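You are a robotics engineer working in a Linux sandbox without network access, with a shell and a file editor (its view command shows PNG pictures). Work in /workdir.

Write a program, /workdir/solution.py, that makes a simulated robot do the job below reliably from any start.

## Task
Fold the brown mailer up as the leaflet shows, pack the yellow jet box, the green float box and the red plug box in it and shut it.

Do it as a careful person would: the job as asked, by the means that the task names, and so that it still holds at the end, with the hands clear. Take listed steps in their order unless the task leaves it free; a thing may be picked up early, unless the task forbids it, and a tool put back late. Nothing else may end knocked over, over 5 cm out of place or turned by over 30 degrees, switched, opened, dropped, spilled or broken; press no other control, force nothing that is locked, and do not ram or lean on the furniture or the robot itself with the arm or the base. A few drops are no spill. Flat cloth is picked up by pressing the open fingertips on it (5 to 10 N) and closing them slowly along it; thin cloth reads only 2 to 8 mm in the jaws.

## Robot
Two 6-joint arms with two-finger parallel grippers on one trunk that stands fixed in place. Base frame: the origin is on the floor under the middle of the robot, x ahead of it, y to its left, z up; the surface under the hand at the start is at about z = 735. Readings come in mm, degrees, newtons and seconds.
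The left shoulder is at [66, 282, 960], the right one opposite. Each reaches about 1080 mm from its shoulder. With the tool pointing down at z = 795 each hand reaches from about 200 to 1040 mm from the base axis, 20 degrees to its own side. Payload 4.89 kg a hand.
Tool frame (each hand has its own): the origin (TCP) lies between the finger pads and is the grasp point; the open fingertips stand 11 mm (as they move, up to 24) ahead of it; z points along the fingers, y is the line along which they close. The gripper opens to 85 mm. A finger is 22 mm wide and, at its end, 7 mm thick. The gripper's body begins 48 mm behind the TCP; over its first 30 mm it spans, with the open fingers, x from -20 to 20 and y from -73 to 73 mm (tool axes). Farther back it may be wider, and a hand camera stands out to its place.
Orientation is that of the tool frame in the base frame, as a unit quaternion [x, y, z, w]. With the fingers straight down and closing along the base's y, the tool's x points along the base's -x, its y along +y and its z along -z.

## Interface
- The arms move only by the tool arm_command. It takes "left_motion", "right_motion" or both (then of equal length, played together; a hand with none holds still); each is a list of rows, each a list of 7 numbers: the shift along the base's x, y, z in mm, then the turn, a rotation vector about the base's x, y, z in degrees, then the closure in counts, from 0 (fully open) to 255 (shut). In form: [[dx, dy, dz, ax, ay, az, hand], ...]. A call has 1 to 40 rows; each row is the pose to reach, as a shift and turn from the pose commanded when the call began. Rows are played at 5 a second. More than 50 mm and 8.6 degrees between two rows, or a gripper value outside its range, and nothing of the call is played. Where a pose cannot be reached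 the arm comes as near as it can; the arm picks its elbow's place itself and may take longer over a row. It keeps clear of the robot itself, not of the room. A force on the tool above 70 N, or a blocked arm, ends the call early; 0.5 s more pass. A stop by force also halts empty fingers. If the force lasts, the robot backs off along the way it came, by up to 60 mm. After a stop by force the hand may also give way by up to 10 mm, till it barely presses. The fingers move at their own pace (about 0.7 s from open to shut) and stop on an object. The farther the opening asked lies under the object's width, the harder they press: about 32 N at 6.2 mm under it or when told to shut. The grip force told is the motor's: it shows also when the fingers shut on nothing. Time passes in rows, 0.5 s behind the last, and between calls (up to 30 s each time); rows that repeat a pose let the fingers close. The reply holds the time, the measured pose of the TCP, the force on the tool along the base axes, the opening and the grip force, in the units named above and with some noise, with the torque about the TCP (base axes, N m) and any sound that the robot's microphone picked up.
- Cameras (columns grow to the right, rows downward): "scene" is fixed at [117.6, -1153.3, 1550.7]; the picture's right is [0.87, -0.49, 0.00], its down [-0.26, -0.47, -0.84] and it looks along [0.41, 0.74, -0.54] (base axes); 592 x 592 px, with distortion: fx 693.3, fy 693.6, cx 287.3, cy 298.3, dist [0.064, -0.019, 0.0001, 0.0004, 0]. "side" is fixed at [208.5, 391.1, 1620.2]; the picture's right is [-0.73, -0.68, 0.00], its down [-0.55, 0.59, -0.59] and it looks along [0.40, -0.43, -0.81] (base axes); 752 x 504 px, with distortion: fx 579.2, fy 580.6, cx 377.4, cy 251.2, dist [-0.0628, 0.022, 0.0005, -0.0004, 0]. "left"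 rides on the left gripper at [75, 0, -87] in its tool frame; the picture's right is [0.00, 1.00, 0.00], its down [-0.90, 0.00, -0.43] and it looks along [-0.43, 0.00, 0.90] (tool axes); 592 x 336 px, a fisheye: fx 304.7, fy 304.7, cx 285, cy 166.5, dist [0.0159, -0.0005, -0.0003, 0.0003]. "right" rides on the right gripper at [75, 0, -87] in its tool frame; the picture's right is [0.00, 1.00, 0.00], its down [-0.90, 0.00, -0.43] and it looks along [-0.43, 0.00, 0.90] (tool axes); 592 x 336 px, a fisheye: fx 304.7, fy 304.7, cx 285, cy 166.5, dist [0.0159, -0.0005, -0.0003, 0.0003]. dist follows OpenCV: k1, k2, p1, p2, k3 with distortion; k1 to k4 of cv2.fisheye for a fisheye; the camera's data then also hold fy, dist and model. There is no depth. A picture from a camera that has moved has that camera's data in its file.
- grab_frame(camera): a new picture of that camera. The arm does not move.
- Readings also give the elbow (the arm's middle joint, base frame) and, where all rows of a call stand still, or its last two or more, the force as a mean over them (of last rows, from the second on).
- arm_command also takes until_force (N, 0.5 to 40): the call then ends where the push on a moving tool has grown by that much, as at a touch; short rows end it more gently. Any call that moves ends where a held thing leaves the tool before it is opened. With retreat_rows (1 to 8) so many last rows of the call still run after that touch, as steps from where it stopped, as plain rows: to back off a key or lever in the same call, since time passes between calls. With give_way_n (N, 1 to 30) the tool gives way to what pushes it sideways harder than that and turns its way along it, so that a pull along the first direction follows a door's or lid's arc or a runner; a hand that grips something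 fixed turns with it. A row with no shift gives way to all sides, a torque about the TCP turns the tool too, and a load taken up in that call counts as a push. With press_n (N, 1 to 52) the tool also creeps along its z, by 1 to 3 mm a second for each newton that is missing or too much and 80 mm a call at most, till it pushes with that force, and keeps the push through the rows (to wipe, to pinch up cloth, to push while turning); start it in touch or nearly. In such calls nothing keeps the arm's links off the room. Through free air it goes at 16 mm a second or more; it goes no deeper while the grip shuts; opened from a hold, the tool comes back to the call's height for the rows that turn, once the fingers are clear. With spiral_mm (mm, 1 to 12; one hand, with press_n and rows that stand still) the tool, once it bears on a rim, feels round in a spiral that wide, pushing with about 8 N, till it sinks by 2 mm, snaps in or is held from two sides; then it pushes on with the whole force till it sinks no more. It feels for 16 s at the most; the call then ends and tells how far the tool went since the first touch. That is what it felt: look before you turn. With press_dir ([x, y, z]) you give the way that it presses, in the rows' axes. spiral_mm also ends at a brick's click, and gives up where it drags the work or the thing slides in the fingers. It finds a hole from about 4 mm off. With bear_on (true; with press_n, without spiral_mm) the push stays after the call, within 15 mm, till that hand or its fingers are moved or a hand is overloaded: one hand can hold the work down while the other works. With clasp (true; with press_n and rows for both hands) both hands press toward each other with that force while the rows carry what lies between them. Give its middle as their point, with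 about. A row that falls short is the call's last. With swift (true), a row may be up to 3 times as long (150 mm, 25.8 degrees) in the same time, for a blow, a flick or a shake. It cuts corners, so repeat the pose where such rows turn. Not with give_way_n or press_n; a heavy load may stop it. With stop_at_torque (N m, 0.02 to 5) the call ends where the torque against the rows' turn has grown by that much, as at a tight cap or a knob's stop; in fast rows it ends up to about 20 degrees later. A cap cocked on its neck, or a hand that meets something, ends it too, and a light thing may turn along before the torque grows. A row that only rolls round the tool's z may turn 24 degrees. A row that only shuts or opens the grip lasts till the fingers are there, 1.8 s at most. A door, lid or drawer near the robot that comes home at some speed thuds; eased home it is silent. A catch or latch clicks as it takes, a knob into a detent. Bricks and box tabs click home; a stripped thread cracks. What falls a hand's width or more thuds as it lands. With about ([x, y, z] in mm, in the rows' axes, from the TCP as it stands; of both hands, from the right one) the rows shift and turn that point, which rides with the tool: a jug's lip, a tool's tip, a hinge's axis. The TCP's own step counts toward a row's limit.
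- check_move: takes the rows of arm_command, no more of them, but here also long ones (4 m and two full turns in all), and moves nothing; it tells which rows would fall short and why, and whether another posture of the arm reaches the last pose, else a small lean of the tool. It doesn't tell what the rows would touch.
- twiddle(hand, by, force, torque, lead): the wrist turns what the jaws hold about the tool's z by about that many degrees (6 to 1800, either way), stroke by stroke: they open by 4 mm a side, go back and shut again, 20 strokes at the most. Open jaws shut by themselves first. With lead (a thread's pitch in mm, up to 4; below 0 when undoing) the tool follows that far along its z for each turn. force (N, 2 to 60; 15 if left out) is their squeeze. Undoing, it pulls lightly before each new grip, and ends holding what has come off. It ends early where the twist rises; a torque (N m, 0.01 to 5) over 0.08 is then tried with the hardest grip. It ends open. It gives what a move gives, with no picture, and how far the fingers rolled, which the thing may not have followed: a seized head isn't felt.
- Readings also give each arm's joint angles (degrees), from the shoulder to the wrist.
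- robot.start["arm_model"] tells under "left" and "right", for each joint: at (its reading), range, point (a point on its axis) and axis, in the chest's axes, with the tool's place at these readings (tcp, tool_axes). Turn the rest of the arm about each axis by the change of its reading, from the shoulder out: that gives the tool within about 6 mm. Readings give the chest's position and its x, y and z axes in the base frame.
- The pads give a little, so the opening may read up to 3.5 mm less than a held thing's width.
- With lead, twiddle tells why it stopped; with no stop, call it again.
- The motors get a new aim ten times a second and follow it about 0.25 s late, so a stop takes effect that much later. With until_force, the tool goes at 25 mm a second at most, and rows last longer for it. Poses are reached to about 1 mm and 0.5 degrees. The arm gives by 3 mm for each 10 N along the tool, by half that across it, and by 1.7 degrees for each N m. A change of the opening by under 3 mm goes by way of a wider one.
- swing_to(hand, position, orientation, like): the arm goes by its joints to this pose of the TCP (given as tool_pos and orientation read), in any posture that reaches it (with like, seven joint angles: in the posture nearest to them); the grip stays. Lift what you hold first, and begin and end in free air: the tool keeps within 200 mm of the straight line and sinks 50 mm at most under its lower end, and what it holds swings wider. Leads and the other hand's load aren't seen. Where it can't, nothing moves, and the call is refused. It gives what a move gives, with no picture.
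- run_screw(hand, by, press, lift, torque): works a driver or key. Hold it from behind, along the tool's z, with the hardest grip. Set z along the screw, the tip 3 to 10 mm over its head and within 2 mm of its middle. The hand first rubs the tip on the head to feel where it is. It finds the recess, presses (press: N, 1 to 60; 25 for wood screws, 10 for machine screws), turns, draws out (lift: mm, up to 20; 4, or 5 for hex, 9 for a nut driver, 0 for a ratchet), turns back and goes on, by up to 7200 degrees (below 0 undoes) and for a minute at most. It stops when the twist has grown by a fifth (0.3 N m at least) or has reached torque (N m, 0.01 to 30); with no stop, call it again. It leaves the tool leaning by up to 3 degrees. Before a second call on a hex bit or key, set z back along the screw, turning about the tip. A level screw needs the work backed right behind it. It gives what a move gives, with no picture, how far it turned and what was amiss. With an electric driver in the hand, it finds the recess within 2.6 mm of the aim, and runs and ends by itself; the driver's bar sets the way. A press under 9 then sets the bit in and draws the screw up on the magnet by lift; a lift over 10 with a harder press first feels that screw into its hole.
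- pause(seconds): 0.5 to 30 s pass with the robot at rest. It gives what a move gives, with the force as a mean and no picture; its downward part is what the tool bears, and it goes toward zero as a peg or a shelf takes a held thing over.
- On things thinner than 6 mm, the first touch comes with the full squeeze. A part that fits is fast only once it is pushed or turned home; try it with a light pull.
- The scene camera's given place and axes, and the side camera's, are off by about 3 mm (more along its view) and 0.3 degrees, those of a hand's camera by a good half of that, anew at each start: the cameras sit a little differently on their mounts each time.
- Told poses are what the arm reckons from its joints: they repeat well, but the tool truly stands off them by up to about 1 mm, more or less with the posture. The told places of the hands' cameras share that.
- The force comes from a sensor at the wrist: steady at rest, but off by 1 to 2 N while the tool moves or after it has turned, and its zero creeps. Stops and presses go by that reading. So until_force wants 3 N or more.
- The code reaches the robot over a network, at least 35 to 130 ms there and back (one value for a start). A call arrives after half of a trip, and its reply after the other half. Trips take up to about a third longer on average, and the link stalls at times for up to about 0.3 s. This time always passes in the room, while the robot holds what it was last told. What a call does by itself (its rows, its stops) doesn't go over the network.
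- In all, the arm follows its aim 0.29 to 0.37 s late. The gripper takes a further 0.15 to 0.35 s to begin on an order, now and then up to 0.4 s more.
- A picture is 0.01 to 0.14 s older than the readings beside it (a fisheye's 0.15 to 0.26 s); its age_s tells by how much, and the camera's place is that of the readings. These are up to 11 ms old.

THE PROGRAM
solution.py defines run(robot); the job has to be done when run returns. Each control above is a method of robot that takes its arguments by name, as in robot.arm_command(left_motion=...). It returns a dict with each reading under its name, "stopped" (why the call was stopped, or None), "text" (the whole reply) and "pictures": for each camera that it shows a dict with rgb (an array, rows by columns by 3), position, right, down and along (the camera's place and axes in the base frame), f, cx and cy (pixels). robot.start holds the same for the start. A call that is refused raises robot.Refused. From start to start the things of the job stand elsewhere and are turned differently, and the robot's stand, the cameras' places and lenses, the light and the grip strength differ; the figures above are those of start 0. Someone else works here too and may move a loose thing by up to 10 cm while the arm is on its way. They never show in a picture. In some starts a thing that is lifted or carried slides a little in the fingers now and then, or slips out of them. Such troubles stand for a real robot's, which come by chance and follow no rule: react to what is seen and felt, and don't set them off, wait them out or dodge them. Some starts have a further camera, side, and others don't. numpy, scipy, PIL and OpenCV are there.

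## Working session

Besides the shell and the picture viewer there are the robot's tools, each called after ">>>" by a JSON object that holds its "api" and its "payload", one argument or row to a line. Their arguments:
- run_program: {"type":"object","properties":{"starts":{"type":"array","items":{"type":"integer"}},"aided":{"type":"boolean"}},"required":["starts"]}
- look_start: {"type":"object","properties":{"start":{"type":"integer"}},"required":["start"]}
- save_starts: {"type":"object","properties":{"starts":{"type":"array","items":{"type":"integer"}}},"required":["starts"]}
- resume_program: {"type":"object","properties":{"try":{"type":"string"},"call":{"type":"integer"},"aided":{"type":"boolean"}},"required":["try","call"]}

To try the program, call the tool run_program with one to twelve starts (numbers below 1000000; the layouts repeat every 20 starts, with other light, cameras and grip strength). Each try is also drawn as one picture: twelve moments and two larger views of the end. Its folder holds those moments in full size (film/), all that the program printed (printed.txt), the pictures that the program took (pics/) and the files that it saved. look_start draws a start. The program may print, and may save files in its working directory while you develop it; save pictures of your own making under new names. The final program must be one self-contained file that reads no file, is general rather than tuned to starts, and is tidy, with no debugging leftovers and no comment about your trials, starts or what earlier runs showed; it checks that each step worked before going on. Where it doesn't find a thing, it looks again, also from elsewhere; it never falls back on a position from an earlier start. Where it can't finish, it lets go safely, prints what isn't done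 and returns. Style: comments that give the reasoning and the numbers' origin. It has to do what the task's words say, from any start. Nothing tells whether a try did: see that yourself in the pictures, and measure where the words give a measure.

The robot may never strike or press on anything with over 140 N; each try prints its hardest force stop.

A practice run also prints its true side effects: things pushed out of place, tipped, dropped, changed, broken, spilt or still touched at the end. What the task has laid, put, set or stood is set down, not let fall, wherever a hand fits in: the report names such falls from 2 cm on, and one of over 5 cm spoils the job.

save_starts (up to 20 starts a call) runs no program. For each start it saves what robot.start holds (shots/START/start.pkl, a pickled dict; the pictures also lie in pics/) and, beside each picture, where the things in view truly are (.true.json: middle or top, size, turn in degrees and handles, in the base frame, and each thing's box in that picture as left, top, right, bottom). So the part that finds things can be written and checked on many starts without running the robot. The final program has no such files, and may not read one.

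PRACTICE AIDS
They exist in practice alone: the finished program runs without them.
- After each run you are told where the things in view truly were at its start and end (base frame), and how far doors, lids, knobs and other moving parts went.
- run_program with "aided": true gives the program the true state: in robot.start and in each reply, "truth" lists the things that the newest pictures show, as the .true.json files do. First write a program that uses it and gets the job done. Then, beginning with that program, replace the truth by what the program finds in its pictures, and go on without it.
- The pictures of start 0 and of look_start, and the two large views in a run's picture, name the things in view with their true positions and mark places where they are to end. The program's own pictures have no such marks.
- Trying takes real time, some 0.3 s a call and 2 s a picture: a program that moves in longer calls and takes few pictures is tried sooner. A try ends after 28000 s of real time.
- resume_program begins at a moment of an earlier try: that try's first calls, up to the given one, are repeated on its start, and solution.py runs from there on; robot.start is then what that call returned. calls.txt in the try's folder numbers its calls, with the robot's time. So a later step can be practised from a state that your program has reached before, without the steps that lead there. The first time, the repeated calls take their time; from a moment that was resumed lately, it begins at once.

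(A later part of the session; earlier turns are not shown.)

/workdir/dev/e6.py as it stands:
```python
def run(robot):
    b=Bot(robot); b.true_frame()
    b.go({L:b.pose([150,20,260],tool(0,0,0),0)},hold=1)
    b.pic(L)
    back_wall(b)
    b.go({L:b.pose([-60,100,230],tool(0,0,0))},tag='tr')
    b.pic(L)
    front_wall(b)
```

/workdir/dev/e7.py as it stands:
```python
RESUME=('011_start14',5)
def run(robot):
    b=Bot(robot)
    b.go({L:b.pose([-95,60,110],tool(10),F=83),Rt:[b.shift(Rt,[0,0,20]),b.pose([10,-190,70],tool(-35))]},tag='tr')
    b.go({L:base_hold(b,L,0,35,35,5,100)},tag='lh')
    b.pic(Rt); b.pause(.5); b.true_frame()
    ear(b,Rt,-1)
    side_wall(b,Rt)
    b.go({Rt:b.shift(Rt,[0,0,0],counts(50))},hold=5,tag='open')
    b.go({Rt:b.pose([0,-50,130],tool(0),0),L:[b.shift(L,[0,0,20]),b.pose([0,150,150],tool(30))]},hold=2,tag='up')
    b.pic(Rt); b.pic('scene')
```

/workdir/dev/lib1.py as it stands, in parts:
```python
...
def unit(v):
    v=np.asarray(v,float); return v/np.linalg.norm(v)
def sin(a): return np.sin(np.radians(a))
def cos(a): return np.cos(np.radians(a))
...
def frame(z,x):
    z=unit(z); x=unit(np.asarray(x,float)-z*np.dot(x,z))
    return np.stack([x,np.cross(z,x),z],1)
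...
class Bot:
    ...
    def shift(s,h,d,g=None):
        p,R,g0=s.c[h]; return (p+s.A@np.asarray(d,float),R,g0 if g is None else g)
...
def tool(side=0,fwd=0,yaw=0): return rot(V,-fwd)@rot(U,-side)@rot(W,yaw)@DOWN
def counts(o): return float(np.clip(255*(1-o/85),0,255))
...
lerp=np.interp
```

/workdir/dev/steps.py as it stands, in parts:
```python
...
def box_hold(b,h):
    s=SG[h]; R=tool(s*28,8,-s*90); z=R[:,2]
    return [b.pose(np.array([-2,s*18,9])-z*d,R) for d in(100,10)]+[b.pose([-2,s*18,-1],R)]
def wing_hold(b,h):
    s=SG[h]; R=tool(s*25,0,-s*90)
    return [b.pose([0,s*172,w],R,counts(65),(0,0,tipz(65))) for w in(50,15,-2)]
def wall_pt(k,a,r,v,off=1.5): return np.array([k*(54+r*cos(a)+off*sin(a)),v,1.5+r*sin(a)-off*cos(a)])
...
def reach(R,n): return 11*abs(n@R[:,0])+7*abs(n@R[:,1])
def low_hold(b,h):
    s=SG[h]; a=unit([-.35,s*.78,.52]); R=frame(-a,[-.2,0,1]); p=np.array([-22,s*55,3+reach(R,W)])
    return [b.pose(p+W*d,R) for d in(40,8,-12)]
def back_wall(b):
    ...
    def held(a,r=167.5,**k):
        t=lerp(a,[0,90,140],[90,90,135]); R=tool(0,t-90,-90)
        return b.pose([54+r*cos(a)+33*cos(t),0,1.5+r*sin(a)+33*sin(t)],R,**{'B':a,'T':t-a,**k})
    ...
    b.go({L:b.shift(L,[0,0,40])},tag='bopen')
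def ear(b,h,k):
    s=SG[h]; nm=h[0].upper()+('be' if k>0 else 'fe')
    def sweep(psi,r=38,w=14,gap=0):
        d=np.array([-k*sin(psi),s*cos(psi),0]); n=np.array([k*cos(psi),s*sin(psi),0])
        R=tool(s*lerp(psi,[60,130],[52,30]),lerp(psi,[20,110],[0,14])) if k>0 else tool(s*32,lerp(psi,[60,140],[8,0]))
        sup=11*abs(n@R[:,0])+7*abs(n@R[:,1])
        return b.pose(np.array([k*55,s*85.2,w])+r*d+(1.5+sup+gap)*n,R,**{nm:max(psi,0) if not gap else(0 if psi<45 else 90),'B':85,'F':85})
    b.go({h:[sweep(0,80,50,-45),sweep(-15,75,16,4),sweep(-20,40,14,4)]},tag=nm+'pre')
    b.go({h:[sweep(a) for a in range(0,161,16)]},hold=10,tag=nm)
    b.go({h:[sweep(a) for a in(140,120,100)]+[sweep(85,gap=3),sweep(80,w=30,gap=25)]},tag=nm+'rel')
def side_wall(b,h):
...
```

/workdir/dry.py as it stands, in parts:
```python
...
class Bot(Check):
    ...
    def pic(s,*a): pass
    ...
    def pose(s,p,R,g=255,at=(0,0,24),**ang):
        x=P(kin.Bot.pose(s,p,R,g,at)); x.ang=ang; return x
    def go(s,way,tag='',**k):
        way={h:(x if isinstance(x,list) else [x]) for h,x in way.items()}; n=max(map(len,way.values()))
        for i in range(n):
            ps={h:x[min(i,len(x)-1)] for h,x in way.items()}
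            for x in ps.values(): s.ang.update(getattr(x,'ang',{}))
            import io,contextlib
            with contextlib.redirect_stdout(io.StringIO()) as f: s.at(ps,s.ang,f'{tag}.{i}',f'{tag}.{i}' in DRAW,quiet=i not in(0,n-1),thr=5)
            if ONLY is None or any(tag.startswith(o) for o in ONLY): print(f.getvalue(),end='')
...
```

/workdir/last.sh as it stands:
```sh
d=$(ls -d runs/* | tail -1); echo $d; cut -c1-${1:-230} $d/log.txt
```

View /workdir/v/a.png

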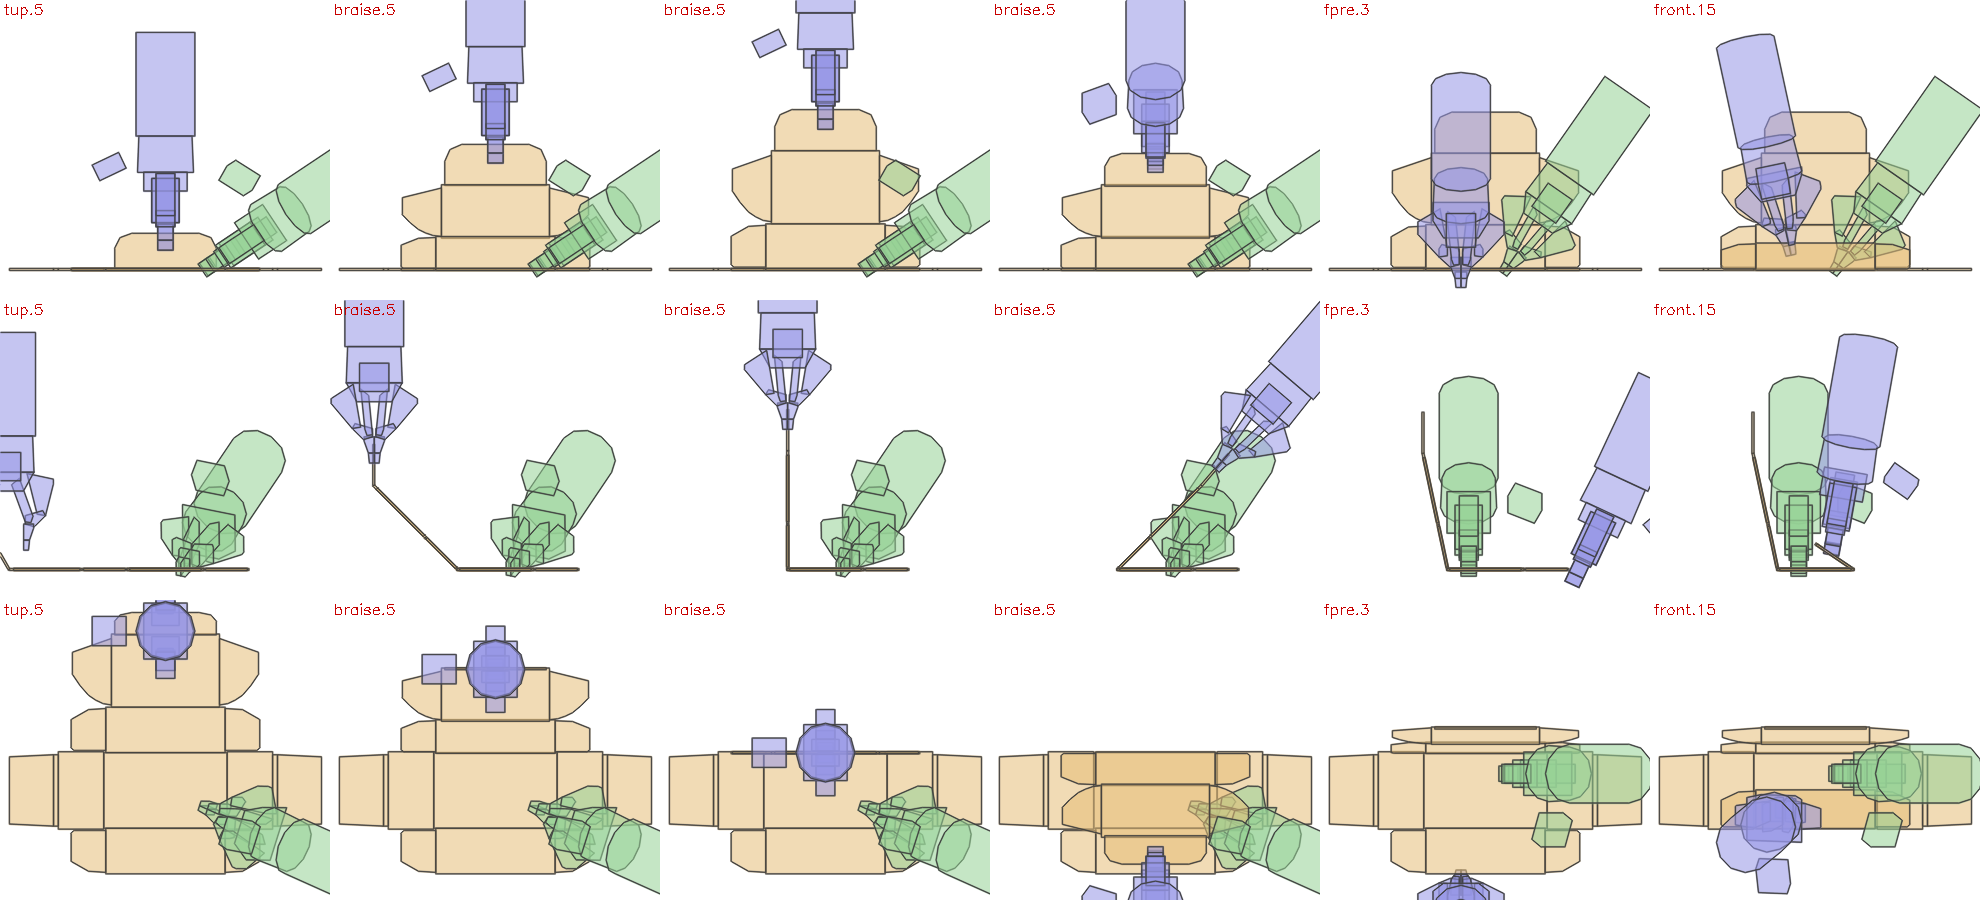

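```bash
cd /workdir; python3 - <<'E'
s=open('/workdir/dev/steps.py').read()
s=s.replace("a=unit([-.35,s*.78,.52]); R=frame(-a,[-.2,0,1]); p=np.array([-22,s*55,3+reach(R,W)])","R=tool(s*25,42); p=np.array([-24,s*35,3+reach(R,W)])")
s=s.replace("t=lerp(a,[0,90,140],[90,90,135])","t=lerp(a,[0,90,140],[90,90,125])")
open('/workdir/dev/steps.py','w').write(s)
E
cat dev/steps.py dev/e6.py > /tmp/x.py; python3 dry.py /tmp/x.py 510,83 x braise | tail -2; python3 dry.py /tmp/x.py 460,0 x tpre,braise | sed -n '3p;$p'; cat dev/lib1.py dev/steps.py dev/e6.py > solution.py
```

```text
braise.4 |l T*0 T:pad0 |r base*0 base:pad0 table-0
braise.5 |l q[37,8,135,170,108,-58] T*0 T:pad0 |r base*0 base:pad0 table-0
tpre.2 |l q[22,57,61,111,87,-69] |r q[29,51,140,239,86,21] base*0 base:pad0 table-0
braise.5 |l q[50,13,128,162,114,-45] T*0 T:pad0 |r base*0 base:pad0 table-0
```

>>> {"api": "run_program", "payload": {
  "starts": [14],
  "aided": true
}}

```text
start 14: the program ran to its end; ended at 50 s after 21 calls; force stops 0; side effects: parts mailer is still touched; picture: runs/014_start14/film.png
truly, at the start (base frame, mm): brown mailer middle [510.0, 83.0, 736.0], turned -90.0 degrees; yellow jet box middle [510.0, 402.0, 743.0], turned -81.0 degrees; brown mailer inside top [514.0, 83.0, 738.0], turned -90.0 degrees; green float box middle [678.0, 319.0, 747.0], turned -146.0 degrees; red plug box middle [494.0, -287.0, 746.0], turned -45.0 degrees; brown mailer left inner wall middle [509.0, 275.0, 736.0], turned to 0.0 degrees (shut 90.0, open 0.0); brown mailer left wall top middle [509.0, 240.0, 736.0], turned to 0.0 degrees (shut 90.0, open 0.0); brown mailer left outer wall middle [510.0, 204.0, 736.0], turned to -0.0 degrees (shut 90.0, open 0.0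); brown mailer left front ear middle [425.0, 192.0, 736.0], turned to -0.0 degrees (shut 90.0, open 0.0); brown mailer left back ear middle [595.0, 192.0, 736.0], turned to 0.0 degrees (shut 90.0, open 0.0); brown mailer left lid wing middle [681.0, 184.0, 736.0], turned to 0.0 degrees (shut 90.0, open 0.0); mailer leaflet middle [747.0, -348.0, 868.0], turned -91.0 degrees; brown mailer right back ear middle [595.0, -25.0, 736.0], turned to 0.0 degrees (shut 90.0, open 0.0); brown mailer front wall middle [424.0, 83.0, 736.0], turned to -0.0 degrees (shut 90.0, open 0.0); brown mailer right lid wing middle [682.0, -17.0, 736.0], turned to 0.0 degrees (shut 90.0, open 0.0); brown mailer back wall middle [597.0, 83.0, 736.0], turned to -0.0 degrees (shut 90.0, open 0.0)
truly, at the end (base frame, mm): brown mailer middle [511.0, 84.0, 736.0], turned -90.0 degrees; yellow jet box middle [510.0, 402.0, 743.0], turned -81.0 degrees; brown mailer inside top [515.0, 84.0, 738.0], turned -90.0 degrees; green float box middle [678.0, 319.0, 747.0], turned -146.0 degrees; red plug box middle [494.0, -287.0, 746.0], turned -45.0 degrees; brown mailer back wall middle [577.0, 84.0, 767.0], turned to 68.8 degrees (shut 90.0, open 0.0); brown mailer front wall middle [453.0, 85.0, 768.0], turned to 82.4 degrees (shut 90.0, open 0.0); brown mailer right back ear middle [576.0, -25.0, 765.0], turned to 0.0 degrees (shut 90.0, open 0.0); brown mailer right outer wall middle [510.0, -37.0, 736.0], turned to 0.0 degrees (shut 90.0, open 0.0); brown mailer left front ear middle [449.0, 193.0, 767.0], turned to -10.0 degrees (shut 90.0, open 0.0); brown mailer right front ear middle [448.0, -24.0, 767.0], turned to -10.0 degrees (shut 90.0, open 0.0); brown mailer lid middle [607.0, 84.0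, 846.0], turned to 0.9 degrees (shut 90.0, open 0.0); brown mailer right wall top middle [510.0, -72.0, 737.0], turned to -0.0 degrees (shut 90.0, open 0.0); brown mailer right lid wing middle [606.0, -17.0, 846.0], turned to 0.0 degrees (shut 90.0, open 0.0); brown mailer left outer wall middle [512.0, 205.0, 737.0], turned to 0.0 degrees (shut 90.0, open 0.0); brown mailer left back ear middle [577.0, 193.0, 765.0], turned to 0.0 degrees (shut 90.0, open 0.0)
truly, parts that move: brown mailer left inner wall turns from 90 (shut) to 0 (open) degrees: 0 at the start, 0 to 0 on the way, 0 at the end; brown mailer left wall top turns from 90 (shut) to 0 (open) degrees: 0 at the start, 0 to 0 on the way, 0 at the end; brown mailer left outer wall turns from 90 (shut) to 0 (open) degrees: -0 at the start, -0 to -0 on the way, 0 at the end; brown mailer left front ear turns from 90 (shut) to 0 (open) degrees: -0 at the start, -25.7 to -0 on the way, -10 at the end; brown mailer left back ear turns from 90 (shut) to 0 (open) degrees: 0 at the start, 0 to 0 on the way, 0 at the end; brown mailer left lid wing turns from 90 (shut) to 0 (open) degrees: 0 at the start, 0 to 0 on the way, 0 at the end; brown mailer right back ear turns from 90 (shut) to 0 (open) degrees: 0 at the start, 0 to 0 on the way, 0 at the end; brown mailer front wall turns from 90 (shut) to 0 (open) degrees: -0 at the start, -0 to 145.9 on the way, 82.4 at the end
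```

```bash
cd /workdir; sh last.sh 260 | sed 's/t=[0-9./]* //'
```

```text
runs/014_start14
1  | l tip[150.0,20.0,259.4] e[0.0,-0.0,-0.6] F[-0.4,1.0,-0.2] o85.2  [([510,83,736],-90,0)]
2 pic left  [([510,83,736],-90,0)]
3 tpre | l tip[262.8,0.4,0.7] e[-0.5,0.3,0.6] F[1.9,-1.4,0.7] o50.4 | r tip[-23.9,-34.5,10.0] e[-0.0,0.3,9.2] F[-2.9,0.4,22.4] o0.0  [([510,83,736],-90,0)]
4 tedge | l tip[255.8,0.6,0.9] e[2.8,0.6,0.9] F[10.8,-1.2,0.8] o51.6  [([510,83,736],-90,0)]
5 tlift | l tip[252.8,1.4,25.5] e[4.1,1.3,2.3] F[14.3,-1.1,1.1] o52.1 B=1 Lid=5 T=5 [([510,83,736],-90,0)]
6 tlift | l tip[237.2,1.8,44.2] e[2.5,1.7,1.9] F[8.8,0.7,2.4] o51.1 Lid=2 T=43 [([509,83,736],-90,0)]
7 tset | l tip[261.1,0.4,21.1] e[-0.4,0.3,0.5] F[1.3,-1.4,0.3] o50.4 T=17 [([509,83,736],-90,0)]
8 tup | l tip[200.0,0.4,30.9] e[0.0,0.4,0.5] F[4.6,-2.1,2.0] o50.9 T=88 [([509,83,736],-90,0)]
9 tpinch | l tip[222.7,0.3,34.8] e[-0.6,0.4,0.3] F[-0.3,-2.1,1.2] o2.9 T=89 [([509,84,736],-90,0)]
10 braise | l tip[172.3,-0.0,153.8] e[-0.8,0.1,0.2] F[1.6,-2.6,-2.5] o2.9 B=39 Lid=10 T=41 [([509,84,737],-90,0)]
11 braise | l tip[54.0,-0.5,203.4] e[-0.2,-0.4,1.4] F[3.8,-5.4,1.4] o3.1 B=85 Lid=8 T=-2 [([509,84,736],-90,0)]
12 braise | l tip[-80.1,-1.2,153.9] e[1.1,-1.1,5.6] F[7.7,-10.2,7.1] o3.1 B=129 Lid=6 T=-11 [([509,84,736],-90,0)]
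13 pause | l tip[-80.4,-1.0,153.6] e[0.7,-0.9,5.2] F[6.5,-9.8,7.6] o3.1 | r tip[-24.8,-33.9,10.2] e[-1.2,0.8,9.1] F[-6.1,0.5,20.7] o0.0 B=129 Lid=6 T=-11 [([509,84,736],-90,0)]
14 bdown | l tip[88.9,0.3,200.7] e[-0.0,0.4,1.4] F[1.5,-1.6,2.7] o3.1 B=76 Lid=2 T=11 [([509,84,736],-90,0)]
15 bopen | l tip[89.0,0.1,200.8] e[0.1,0.2,1.5] F[1.5,-1.8,-0.1] o49.7 B=71 Lid=1 T=11 [([509,84,736],-90,0)]
16 bopen | l tip[88.9,0.0,239.6] e[-0.0,0.1,0.3] F[2.2,-1.8,-0.2] o49.7 B=70 Lid=1 T=11 [([509,84,736],-90,0)]
17 tr | l tip[-60.5,100.6,230.1] e[-0.5,0.5,0.1] F[-0.3,-0.2,0.1] o0.0 B=70 Lid=1 [([509,84,736],-90,0)]
18 pic left B=70 Lid=1 [([509,84,736],-90,0)]
19 fpre | l tip[-123.8,35.5,-20.0] e[0.0,0.5,-0.3] F[-0.6,-0.3,-0.6] o0.0 | r tip[24.0,-24.4,4.0] e[0.0,0.4,7.8] F[-3.8,0.1,19.1] o0.0 B=70 Lid=1 [([510,84,736],-90,0)]
20 front | l tip[-22.2,35.1,29.1] e[0.1,0.2,5.2] F[-2.9,-0.0,12.2] o0.0 B=69 F=146 Lfe=-26 Lid=1 Rfe=-26 [([511,84,736],-90,0)]
21 frel | l tip[-84.6,35.8,49.0] e[0.0,0.9,-0.4] F[0.1,0.1,-0.6] o0.0 B=69 F=82 Lfe=-10 Lid=1 Rfe=-10 [([511,84,736],-90,0)]
```

```bash
cd /workdir
python3 - <<'E'
s=open('/workdir/dev/steps.py').read()
s=s.replace('def ear(','''def back_over(b):
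    def behind(a,r=54,dn=0):
        R=tool(lerp(a,[85,115],[48,12]),lerp(a,[65,95,115,146],[-38,-26,-18,0])); n=np.array([sin(a),0,-cos(a)])
        return b.pose(wall_pt(1,a,r,lerp(a,[85,118],[66,0]),1.5+reach(R,n))-dn*W,R,B=max(a,70))
    b.go({L:[b.pose([-85,70,90],tool(10),F=82),b.pose([20,190,100],tool(30)),b.pose([125,175,70],tool(48,-30)),behind(45,65)],Rt:[b.shift(Rt,[0,0,20]),b.pose([0,-150,40],tool(-35,5))]+wing_hold(b,Rt)},tag='opre')
    b.go({L:[behind(a) for a in range(62,141,6)]+[behind(146,52,6)]},v=20,hold=18,tag='bover')
    b.go({L:[behind(a) for a in range(138,65,-9)]},v=20,tag='brel')
    b.go({L:[b.pose([100,170,60],tool(48,-20),B=83)]},tag='brel')
def ear(''')
open('/workdir/dev/steps.py','w').write(s)
open('/workdir/dev/e7.py','w').write('''RESUME=('014_start14',21)
def run(robot):
    b=Bot(robot)
    back_over(b)
    ear(b,L,1); ear(b,L,-1)
    b.go({L:[b.pose([-15,130,90],tool(30))]+box_hold(b,L)},tag='lh')
    b.go({Rt:b.shift(Rt,[0,0,40])},tag='tr')
    b.go({Rt:b.pose([10,-210,80],tool(-35))},tag='tr')
    b.pic(Rt)
    ear(b,Rt,1); ear(b,Rt,-1)
    b.go({Rt:b.pose([10,-210,110],tool(-10))},tag='tr')
    b.pic(Rt)
    side_wall(b,Rt)
    b.go({Rt:b.shift(Rt,[0,0,0],counts(50))},hold=5,tag='open')
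    b.go({Rt:b.pose([0,-70,130],tool(0),0)},hold=2,tag='up')
    b.pic(Rt)
''')
E
sed -i 's/R=tool(s\*28,8,-s\*90)/R=tool(s*20,5,-s*90)/' dev/steps.py
cat dev/steps.py dev/e7.py > /tmp/x.py; python3 dry.py /tmp/x.py 510,83 bover.3,lh.3,Rsraise.2,Rsroll.0 bover,brel,lh,Rsr | sed 's/|r Ri\*0 Ri:pad3//; s/|l base\*0 base:pad[0-9]//' | cut -c1-170 | grep -E ':|SHORT|HH|q\['
```

```text
bover.0 |l q[-5,44,92,94,45,-6] |r Rt*2 Ri*0 Ri:pad3
bover.1 |l B*2 B:pad4 Lbe:pad5 Lw:body0 |r Rt*2 Ri*0 Ri:pad3
bover.2 |l B*0 B:pad3 Lid:pad4 Lbe:pad3 Lw:link0 |r Rt*2 Ri*0 Ri:pad3
bover.3 |l B*0 B:pad3 Lid:pad5 Lbe:pad4 Lw:link1 |r Rt*2 Ri*0 Ri:pad3
bover.4 |l B*0 B:pad4 Lid:pad5 Lbe:pad5 Lw:link3 |r Rt*2 Ri*0 Ri:pad3
bover.5 |l B*0 B:pad5 Lid:pad5 |r Rt*2 Ri*0 Ri:pad3
bover.6 |l B*0 |r Rt*2 Ri*0 Ri:pad3
bover.7 |l B*0 T:cam0 |r Rt*2 Ri*0 Ri:pad3
bover.8 |l B*0 T:cam0 |r Rt*2 Ri*0 Ri:pad3
bover.9 |l B*0 |r Rt*2 Ri*0 Ri:pad3
bover.10 |l B*0 Lid*3 |r Rt*2 Ri*0 Ri:pad3
bover.11 |l B*0 Lid*3 |r Rt*2 Ri*0 Ri:pad3
bover.12 |l B*0 Lid*3 |r Rt*2 Ri*0 Ri:pad3
bover.13 |l B*0 Lid*2 |r Rt*2 Ri*0 Ri:pad3
bover.14 |l q[17,27,116,147,79,17] B*0 |r Rt*2 Ri*0 Ri:pad3
brel.0 |l q[16,27,112,138,77,17] B*0 Lid*3 |r Rt*2 Ri*0 Ri:pad3
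brel.1 |l B*0 Lid*3 |r Rt*2 Ri*0 Ri:pad3
brel.2 |l B*0 |r Rt*2 Ri*0 Ri:pad3
brel.3 |l B*0 T:cam0 |r Rt*2 Ri*0 Ri:pad3
brel.4 |l B*0 T:cam0 |r Rt*2 Ri*0 Ri:pad3
brel.5 |l B*0 |r Rt*2 Ri*0 Ri:pad3
brel.6 |l B*0 B:pad3 Lbe:pad4 Lw:link2 |r Rt*2 Ri*0 Ri:pad3
brel.7 |l B*0 B:pad3 Lid:pad4 Lbe:pad3 Lw:link0 |r Rt*2 Ri*0 Ri:pad3
brel.8 |l q[-5,43,93,94,45,-6] Lw:link3 |r Rt*2 Ri*0 Ri:pad3
brel.0 |l q[-16,36,102,104,49,-19] |r Rt*2 Ri*0 Ri:pad3
lh.0 |l q[-8,12,131,138,60,-9] |r Rt*2 Ri*0 Ri:pad3
lh.1 |l |r Rt*2 Ri*0 Ri:pad3
lh.2 |l |r Rt*2 Ri*0 Ri:pad3
lh.3 |l q[12,30,127,166,71,-77] base*0 base:pad5 F:coup0 |r Rt*2 Ri*0 Ri:pad3
Rsraise.0  F:coup0 |r q[0,28,130,158,60,0]
Rsraise.1  F:coup0 |r Ri*2 Ri:pad2
Rsraise.2  F:coup0 |r Ri*0 Ri:pad1
Rsraise.3  F:coup0 |r Ri*0 Ri:pad0
Rsraise.4  F:coup0 |r Ri*0 Ri:pad0
Rsraise.5  F:coup0 |r Ri*0 Ri:pad4
Rsraise.6  F:coup0 |r q[0,29,130,158,38,0] Ri*0
Rsraise.0  F:coup0 |r q[1,30,129,161,36,2] Ri*0
Rsraise.1  F:coup0 |r Ri*0
Rsraise.2  F:coup0 |r q[5,34,127,169,35,9] Ri*0
Rsraise.0  F:coup0 |r q[10,37,124,176,36,18] Ro*0 Ri*0
Rsroll.0  F:coup0 |r q[20,29,117,157,62,23] Ro*1 Ri*0
Rsroll.1  F:coup0 |r q[28,30,107,142,81,28] Ro*1 Ro:pad3 Rt:pad4 Ri*0 HH45
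Rsroll.0  F:coup0 |r q[30,32,104,137,87,30] Rfe:pad4 Ro*1 Ro:pad1 Rt:pad3 Ri*0 Ri:pad3 HH33
Rsroll.1  F:coup0 |r q[31,33,103,136,90,31] Rfe:pad4 Rbe:pad4 Ro*1 Ro:pad1 Rt:pad2 Ri*0 Ri:pad2 HH29
Rsroll.0  F:coup0 |r q[31,33,103,136,90,31] Rfe:pad4 Rbe:pad4 Ro*1 Ro:pad1 Rt:pad2 Ri*0 Ri:pad1 HH33
Rsroll.1  F:coup0 |r q[31,33,104,137,90,31] Rfe:pad4 Rbe:pad4 Ro*1 Ro:pad1 Rt:pad2 Ri*0 Ri:pad0 HH36
```

```bash
cd /workdir; sed -i 's/R=tool(s\*20,5,-s\*90)/R=tool(s*20,1,-s*90)/; s/\[-2,s\*18,9\]/[0,s*22,9]/; s/\[-2,s\*18,-1\]/[0,s*22,-2]/; s/tool(lerp(a,\[85,115\],\[48,12\]),lerp(a,\[65,95,115,146\],\[-38,-26,-18,0\]))/tool(lerp(a,[92,120],[48,12]),lerp(a,[65,95,115,146],[-38,-30,-24,0]))/; s/lerp(a,\[85,118\],\[66,0\])/lerp(a,[90,122],[66,0])/' dev/steps.py
cat dev/steps.py dev/e7.py > /tmp/x.py; python3 dry.py /tmp/x.py 510,83 x bover,lh | sed 's/|r .*//' | cut -c1-170 | grep -E 'cam|coup|body|SHORT'; cat dev/lib1.py dev/steps.py dev/e7.py > solution.py
```

```text
bover.7 |l B*0 T:cam5 
lh.2 |l Lid:coup1 
lh.3 |l q[11,30,125,160,71,-78] base*0 base:pad4 F:coup0 B:coup4 Lid:coup0 
```

>>> {"api": "resume_program", "payload": {
  "try": "014_start14",
  "call": 21,
  "aided": true
}}

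```text
start 14: the program ran to its end; ended at 141 s after 37 calls; force stops 1, the hardest at 70 N; side effects: parts mailer is still touched; picture: runs/015_start14/film.png
truly, at the start (base frame, mm): brown mailer middle [510.0, 83.0, 736.0], turned -90.0 degrees; yellow jet box middle [510.0, 402.0, 743.0], turned -81.0 degrees; brown mailer inside top [514.0, 83.0, 738.0], turned -90.0 degrees; green float box middle [678.0, 319.0, 747.0], turned -146.0 degrees; red plug box middle [494.0, -287.0, 746.0], turned -45.0 degrees; brown mailer left inner wall middle [509.0, 275.0, 736.0], turned to 0.0 degrees (shut 90.0, open 0.0); brown mailer left wall top middle [509.0, 240.0, 736.0], turned to 0.0 degrees (shut 90.0, open 0.0); brown mailer left outer wall middle [510.0, 204.0, 736.0], turned to -0.0 degrees (shut 90.0, open 0.0); brown mailer left front ear middle [425.0, 192.0, 736.0], turned to -0.0 degrees (shut 90.0, open 0.0); brown mailer left back ear middle [595.0, 192.0, 736.0], turned to 0.0 degrees (shut 90.0, open 0.0); brown mailer left lid wing middle [681.0, 184.0, 736.0], turned to 0.0 degrees (shut 90.0, open 0.0); mailer leaflet middle [747.0, -348.0, 868.0], turned -91.0 degrees; brown mailer right back ear middle [595.0, -25.0, 736.0], turned to 0.0 degrees (shut 90.0, open 0.0); brown mailer front wall middle [424.0, 83.0, 736.0], turned to -0.0 degrees (shut 90.0, open 0.0); brown mailer right lid wing middle [682.0, -17.0, 736.0], turned to 0.0 degrees (shut 90.0, open 0.0); brown mailer back wall middle [597.0, 83.0, 736.0], turned to -0.0 degrees (shut 90.0, open 0.0)
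truly, at the end (base frame, mm): brown mailer middle [512.0, 165.0, 736.0], turned -109.0 degrees; yellow jet box middle [507.0, 405.0, 743.0], turned -81.0 degrees; brown mailer inside top [516.0, 163.0, 738.0], turned -109.0 degrees; green float box middle [678.0, 319.0, 747.0], turned -146.0 degrees; red plug box middle [494.0, -287.0, 746.0], turned -45.0 degrees; brown mailer back wall middle [569.0, 145.0, 769.0], turned to 79.7 degrees (shut 90.0, open 0.0); brown mailer right lid wing middle [547.0, 45.0, 852.0], turned to 4.2 degrees (shut 90.0, open 0.0); brown mailer right back ear middle [531.0, 43.0, 767.0], turned to 2.4 degrees (shut 90.0, open 0.0); brown mailer right outer wall middle [472.0, 51.0, 737.0], turned to 0.0 degrees (shut 90.0, open 0.0); brown mailer front wall middle [455.0, 185.0, 768.0], turned to 76.9 degrees (shut 90.0, open 0.0); brown mailer right front ear middle [415.0, 84.0, 766.0], turned to -9.9 degrees (shut 90.0, open 0.0); brown mailer right wall top middle [460.0, 17.0, 737.0], turned to -0.4 degrees (shut 90.0, open 0.0); brown mailer lid middle [583.0, 140.0, 852.0], turned to 0.7 degrees (shut 90.0, open 0.0); brown mailer left back ear middle [576.0, 235.0, 771.0], turned to 83.9 degrees (shut 90.0, open 0.0); brown mailer left front ear middle [506.0, 259.0, 772.0], turned to 86.0 degrees (shut 90.0, open 0.0); brown mailer right inner wall middle [448.0, -16.0, 737.0], turned to 0.5 degrees (shut 90.0, open 0.0)
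truly, parts that move: brown mailer left inner wall turns from 90 (shut) to 0 (open) degrees: 0 at the start, 0 to 0 on the way, -0 at the end; brown mailer left wall top turns from 90 (shut) to 0 (open) degrees: 0 at the start, 0 to 0 on the way, 0 at the end; brown mailer left outer wall turns from 90 (shut) to 0 (open) degrees: -0 at the start, -0 to 0.3 on the way, 0.2 at the end; brown mailer left front ear turns from 90 (shut) to 0 (open) degrees: -0 at the start, -25.7 to 157.3 on the way, 86 at the end; brown mailer left back ear turns from 90 (shut) to 0 (open) degrees: 0 at the start, -19.7 to 153 on the way, 83.9 at the end; brown mailer left lid wing turns from 90 (shut) to 0 (open) degrees: 0 at the start, 0 to 0 on the way, 0 at the end; brown mailer right back ear turns from 90 (shut) to 0 (open) degrees: 0 at the start, -19.7 to 6 on the way, 2.4 at the end; brown mailer front wall turns from 90 (shut) to 0 (open) degrees: -0 at the start, -0 to 145.9 on the way, 76.9 at the end
```

```bash
cd /workdir; sh last.sh 300 | sed 's/t=[0-9./]* //'
```

```text
runs/015_start14
22 opre | l tip[109.3,65.8,38.8] e[0.0,-0.1,0.6] F[0.8,5.2,1.2] o0.0 | r tip[0.8,-168.2,0.7] e[0.9,1.0,8.4] F[-4.4,4.8,22.2] o66.7 B=69 Lid=1 Rfe=-10 [([511,84,737],-90,0)]
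23 bover | l tip[17.1,-0.3,36.4] e[1.2,-0.3,4.5] F[2.5,2.1,13.1] o0.0 B=145 F=82 Lbe=-20 Lid=1 Rbe=-20 Rfe=-10 Ri=1 Rt=-1 [([511,84,736],-90,0)]
24 brel | l tip[88.5,66.0,45.3] e[0.2,0.1,-0.1] F[0.8,5.1,0.4] o0.0 B=82 Lbe=-6 Rbe=-6 Rfe=-10 Ri=1 Rt=-1 [([511,84,737],-90,0)]
25 brel | l tip[99.8,170.6,60.6] e[-0.2,0.7,0.5] F[0.7,4.0,0.0] o0.0 Lbe=-6 Rbe=-6 Rfe=-10 Ri=1 Rt=-1 [([511,84,737],-90,0)]
26 Lbepre | l tip[84.3,117.0,14.6] e[-0.6,0.1,0.6] F[1.0,4.4,-0.3] o0.0 B=82 Lbe=-6 Rbe=-6 Rfe=-10 [([511,83,737],-90,0)]
27 Lbe | l tip[29.7,53.8,14.6] e[-0.3,0.0,0.5] F[-0.2,2.6,-0.2] o0.0 B=76 Lbe=153 Lfe=-10 Rbe=-6 Rfe=-10 [([511,82,737],-90,0)]
28 Lberel | l tip[22.9,124.3,30.6] e[-0.5,-0.3,0.6] F[0.9,2.8,-0.8] o0.0 Lbe=84 Lfe=-10 Rbe=-6 Rfe=-10 [([511,82,737],-90,0)]
29 Lfepre | l tip[-85.8,116.6,14.3] e[0.1,0.0,0.3] F[0.4,2.9,-0.2] o0.0 F=82 Lbe=84 Lfe=-10 Rbe=-6 Rfe=-10 [([511,82,737],-90,0)]
30 Lfe | l tip[-29.3,54.6,14.6] e[-0.3,0.4,0.5] F[1.8,3.2,0.4] o0.0 B=76 F=77 Lbe=84 Lfe=157 Rbe=-6 Rfe=-10 [([511,83,737],-90,0)]
31 Lferel | l tip[-23.5,125.4,30.2] e[-0.1,0.0,0.2] F[0.6,2.1,-0.7] o0.0 Lbe=84 Lfe=87 Rbe=-6 Rfe=-10 [([511,83,737],-90,0)]
32 lh | l tip[0.3,23.9,6.4] e[0.4,1.8,8.5] F[1.7,-1.2,2.1] o0.0 STOP:stopped in row 18 (left hand): the force on the tool passed  TXT:stops so far: 1, the hardest at 70 N B=76 F=77 Lbe=84 Lfe=87 Rbe=-6 Rfe=-10 [([511,83,736],-90,0)]
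33 tr | r tip[1.3,-171.3,40.3] e[1.3,-1.9,8.1] F[-3.5,3.4,0.0] o67.9 TXT:stops so far: 1, the hardest at 70 N B=76 F=77 Lbe=84 Lfe=87 Rbe=-6 Rfe=-10 [([511,83,736],-90,0)]
34 tr | r tip[10.9,-211.5,89.0] e[1.0,-1.5,9.0] F[-0.1,0.9,-0.3] o0.0 TXT:stops so far: 1, the hardest at 70 N B=76 F=77 Lbe=84 Lfe=87 [([511,83,736],-90,0)]
35 pic right B=76 F=77 Lbe=84 Lfe=87 [([511,83,736],-90,0)]
36 Rbepre | r tip[86.3,-118.4,22.2] e[1.6,-1.5,8.2] F[-0.5,0.8,-1.1] o0.0 TXT:stops so far: 1, the hardest at 70 N B=76 F=77 Lbe=84 Lfe=87 Rbe=-6 [([511,83,736],-90,0)]
37 Rbe | r tip[31.3,-55.1,22.6] e[1.5,-1.2,8.6] F[-1.4,1.0,-0.7] o0.0 TXT:stops so far: 1, the hardest at 70 N B=79 F=77 Lbe=84 Lfe=86 Lid=1 Rbe=6 Rfe=-10 Rw=4 [([512,165,736],-109,0)]
38 Rberel | r tip[25.3,-126.1,38.2] e[2.2,-1.5,8.2] F[-0.7,0.9,-1.2] o0.0 TXT:stops so far: 1, the hardest at 70 N B=80 F=77 Lbe=84 Lfe=86 Lid=1 Rbe=2 Rfe=-10 Rw=4 [([512,165,736],-109,0)]
39 Rfepre | r tip[-84.9,-117.6,21.9] e[1.1,-0.9,7.9] F[-0.2,0.4,-0.8] o0.0 TXT:stops so far: 1, the hardest at 70 N B=80 F=77 Lbe=84 Lfe=86 Lid=1 Rbe=2 Rfe=-10 Rw=4 [([512,165,736],-110,0)]
40 Rfe | r tip[-28.0,-55.8,22.1] e[1.1,-1.5,8.0] F[-0.5,-0.0,-0.7] o0.0 TXT:stops so far: 1, the hardest at 70 N B=80 F=77 Lbe=84 Lfe=86 Lid=1 Rbe=2 Rfe=-10 Rw=4 [([512,165,736],-110,0)]
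41 Rferel | r tip[-22.0,-126.9,38.4] e[1.6,-1.4,8.5] F[-0.8,0.7,-0.5] o0.0 TXT:stops so far: 1, the hardest at 70 N B=80 F=77 Lbe=84 Lfe=86 Lid=1 Rbe=2 Rfe=-10 Rw=4 [([512,165,736],-110,0)]
42 tr | r tip[11.1,-211.3,119.0] e[1.2,-1.3,9.0] F[-0.7,0.4,0.2] o0.0 TXT:stops so far: 1, the hardest at 70 N B=80 F=77 Lbe=84 Lfe=86 Lid=1 Rbe=2 Rfe=-10 Rw=4 [([512,165,736],-110,0)]
43 pic right B=80 F=77 Lbe=84 Lfe=86 Lid=1 Rbe=2 Rfe=-10 Rw=4 [([512,165,736],-110,0)]
44 Rspre | r tip[-0.9,-237.1,7.4] e[1.2,-1.5,8.1] F[0.2,0.2,-0.4] o0.0 TXT:stops so far: 1, the hardest at 70 N B=80 F=77 Lbe=84 Lfe=86 Lid=1 Rbe=2 Rfe=-10 Rw=4 [([512,165,736],-110,0)]
45 Rsedge | r tip[-0.7,-226.2,7.8] e[1.4,-1.1,8.5] F[-1.2,0.0,-0.6] o0.0 TXT:stops so far: 1, the hardest at 70 N B=80 F=77 Lbe=84 Lfe=86 Lid=1 Rbe=2 Rfe=-10 Rw=4 [([512,165,736],-110,0)]
46 Rslift | r tip[-0.9,-219.3,39.0] e[1.2,-1.3,8.6] F[-1.0,-0.2,-1.0] o0.0 TXT:stops so far: 1, the hardest at 70 N B=80 F=77 Lbe=84 Lfe=86 Lid=1 Rbe=2 Rfe=-10 Rw=4 [([512,165,736],-110,0)]
47 Rslift | r tip[-1.0,-197.7,62.4] e[1.1,-1.4,8.7] F[0.2,-0.4,-0.6] o0.0 TXT:stops so far: 1, the hardest at 70 N B=80 F=77 Lbe=84 Lfe=86 Lid=1 Rbe=2 Rfe=-10 Rw=4 [([512,165,736],-110,0)]
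48 Rsset | r tip[-0.8,-236.7,33.9] e[1.3,-0.9,8.4] F[-0.4,0.7,-0.3] o0.0 TXT:stops so far: 1, the hardest at 70 N B=80 F=77 Lbe=84 Lfe=86 Lid=1 Rbe=2 Rfe=-10 Rw=4 [([512,165,736],-109,0)]
49 Rsraise | r tip[-1.1,-161.3,76.9] e[1.0,-1.1,8.6] F[-0.2,0.1,-1.5] o30.0 TXT:stops so far: 1, the hardest at 70 N B=80 F=77 Lbe=84 Lfe=86 Lid=1 Rbe=2 Rfe=-10 Rw=4 [([512,165,736],-109,0)]
50 Rsraise | r tip[-1.0,-111.2,74.7] e[1.2,-1.9,8.2] F[-0.8,0.0,0.1] o61.7 TXT:stops so far: 1, the hardest at 70 N B=80 F=77 Lbe=84 Lfe=86 Lid=1 Rbe=2 Rfe=-10 Rw=4 [([512,165,736],-109,0)]
51 Rsraise | r tip[-0.7,-69.1,72.7] e[1.4,-1.2,8.6] F[-0.2,0.0,-0.8] o61.7 TXT:stops so far: 1, the hardest at 70 N B=80 F=77 Lbe=84 Lfe=86 Lid=1 Rbe=2 Rfe=-10 Rw=4 [([512,165,736],-109,0)]
52 Rsroll | r tip[-1.0,-70.9,62.4] e[1.1,-1.6,8.5] F[0.6,0.1,-0.2] o41.5 TXT:stops so far: 1, the hardest at 70 N B=80 F=77 Lbe=84 Lfe=86 Lid=1 Rbe=2 Rfe=-10 Rw=4 [([512,165,736],-109,0)]
53 Rsroll | r tip[-0.9,-75.6,43.5] e[1.2,-1.4,8.1] F[-0.6,0.0,0.4] o31.7 TXT:stops so far: 1, the hardest at 70 N B=80 F=77 Lbe=84 Lfe=86 Lid=1 Rbe=2 Rfe=-10 Rw=4 [([512,165,736],-109,0)]
54 Rsroll | r tip[-0.8,-82.4,38.7] e[1.3,-1.2,8.5] F[-0.8,-0.2,-0.1] o17.5 TXT:stops so far: 1, the hardest at 70 N B=80 F=77 Lbe=84 Lfe=86 Lid=1 Rbe=2 Rfe=-10 Rw=4 [([512,165,736],-109,0)]
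55 Rsclick | r tip[-0.9,-86.8,38.5] e[1.2,-1.6,8.2] F[-0.3,-0.3,0.0] o0.0 TXT:stops so far: 1, the hardest at 70 N B=80 F=77 Lbe=84 Lfe=86 Lid=1 Rbe=2 Rfe=-10 Rw=4 [([512,165,736],-109,0)]
56 open | r tip[-1.0,-86.9,38.6] e[1.1,-1.7,8.3] F[-0.3,-0.4,0.0] o50.4 TXT:stops so far: 1, the hardest at 70 N B=80 F=77 Lbe=84 Lfe=86 Lid=1 Rbe=2 Rfe=-10 Rw=4 [([512,165,736],-109,0)]
57 up | r tip[0.8,-71.4,138.5] e[0.9,-1.4,8.5] F[-1.1,0.4,0.1] o85.2 TXT:stops so far: 1, the hardest at 70 N B=80 F=77 Lbe=84 Lfe=86 Lid=1 Rbe=2 Rfe=-10 Rw=4 [([512,165,736],-109,0)]
58 pic right B=80 F=77 Lbe=84 Lfe=86 Lid=1 Rbe=2 Rfe=-10 Rw=4 [([512,165,736],-109,0)]
```

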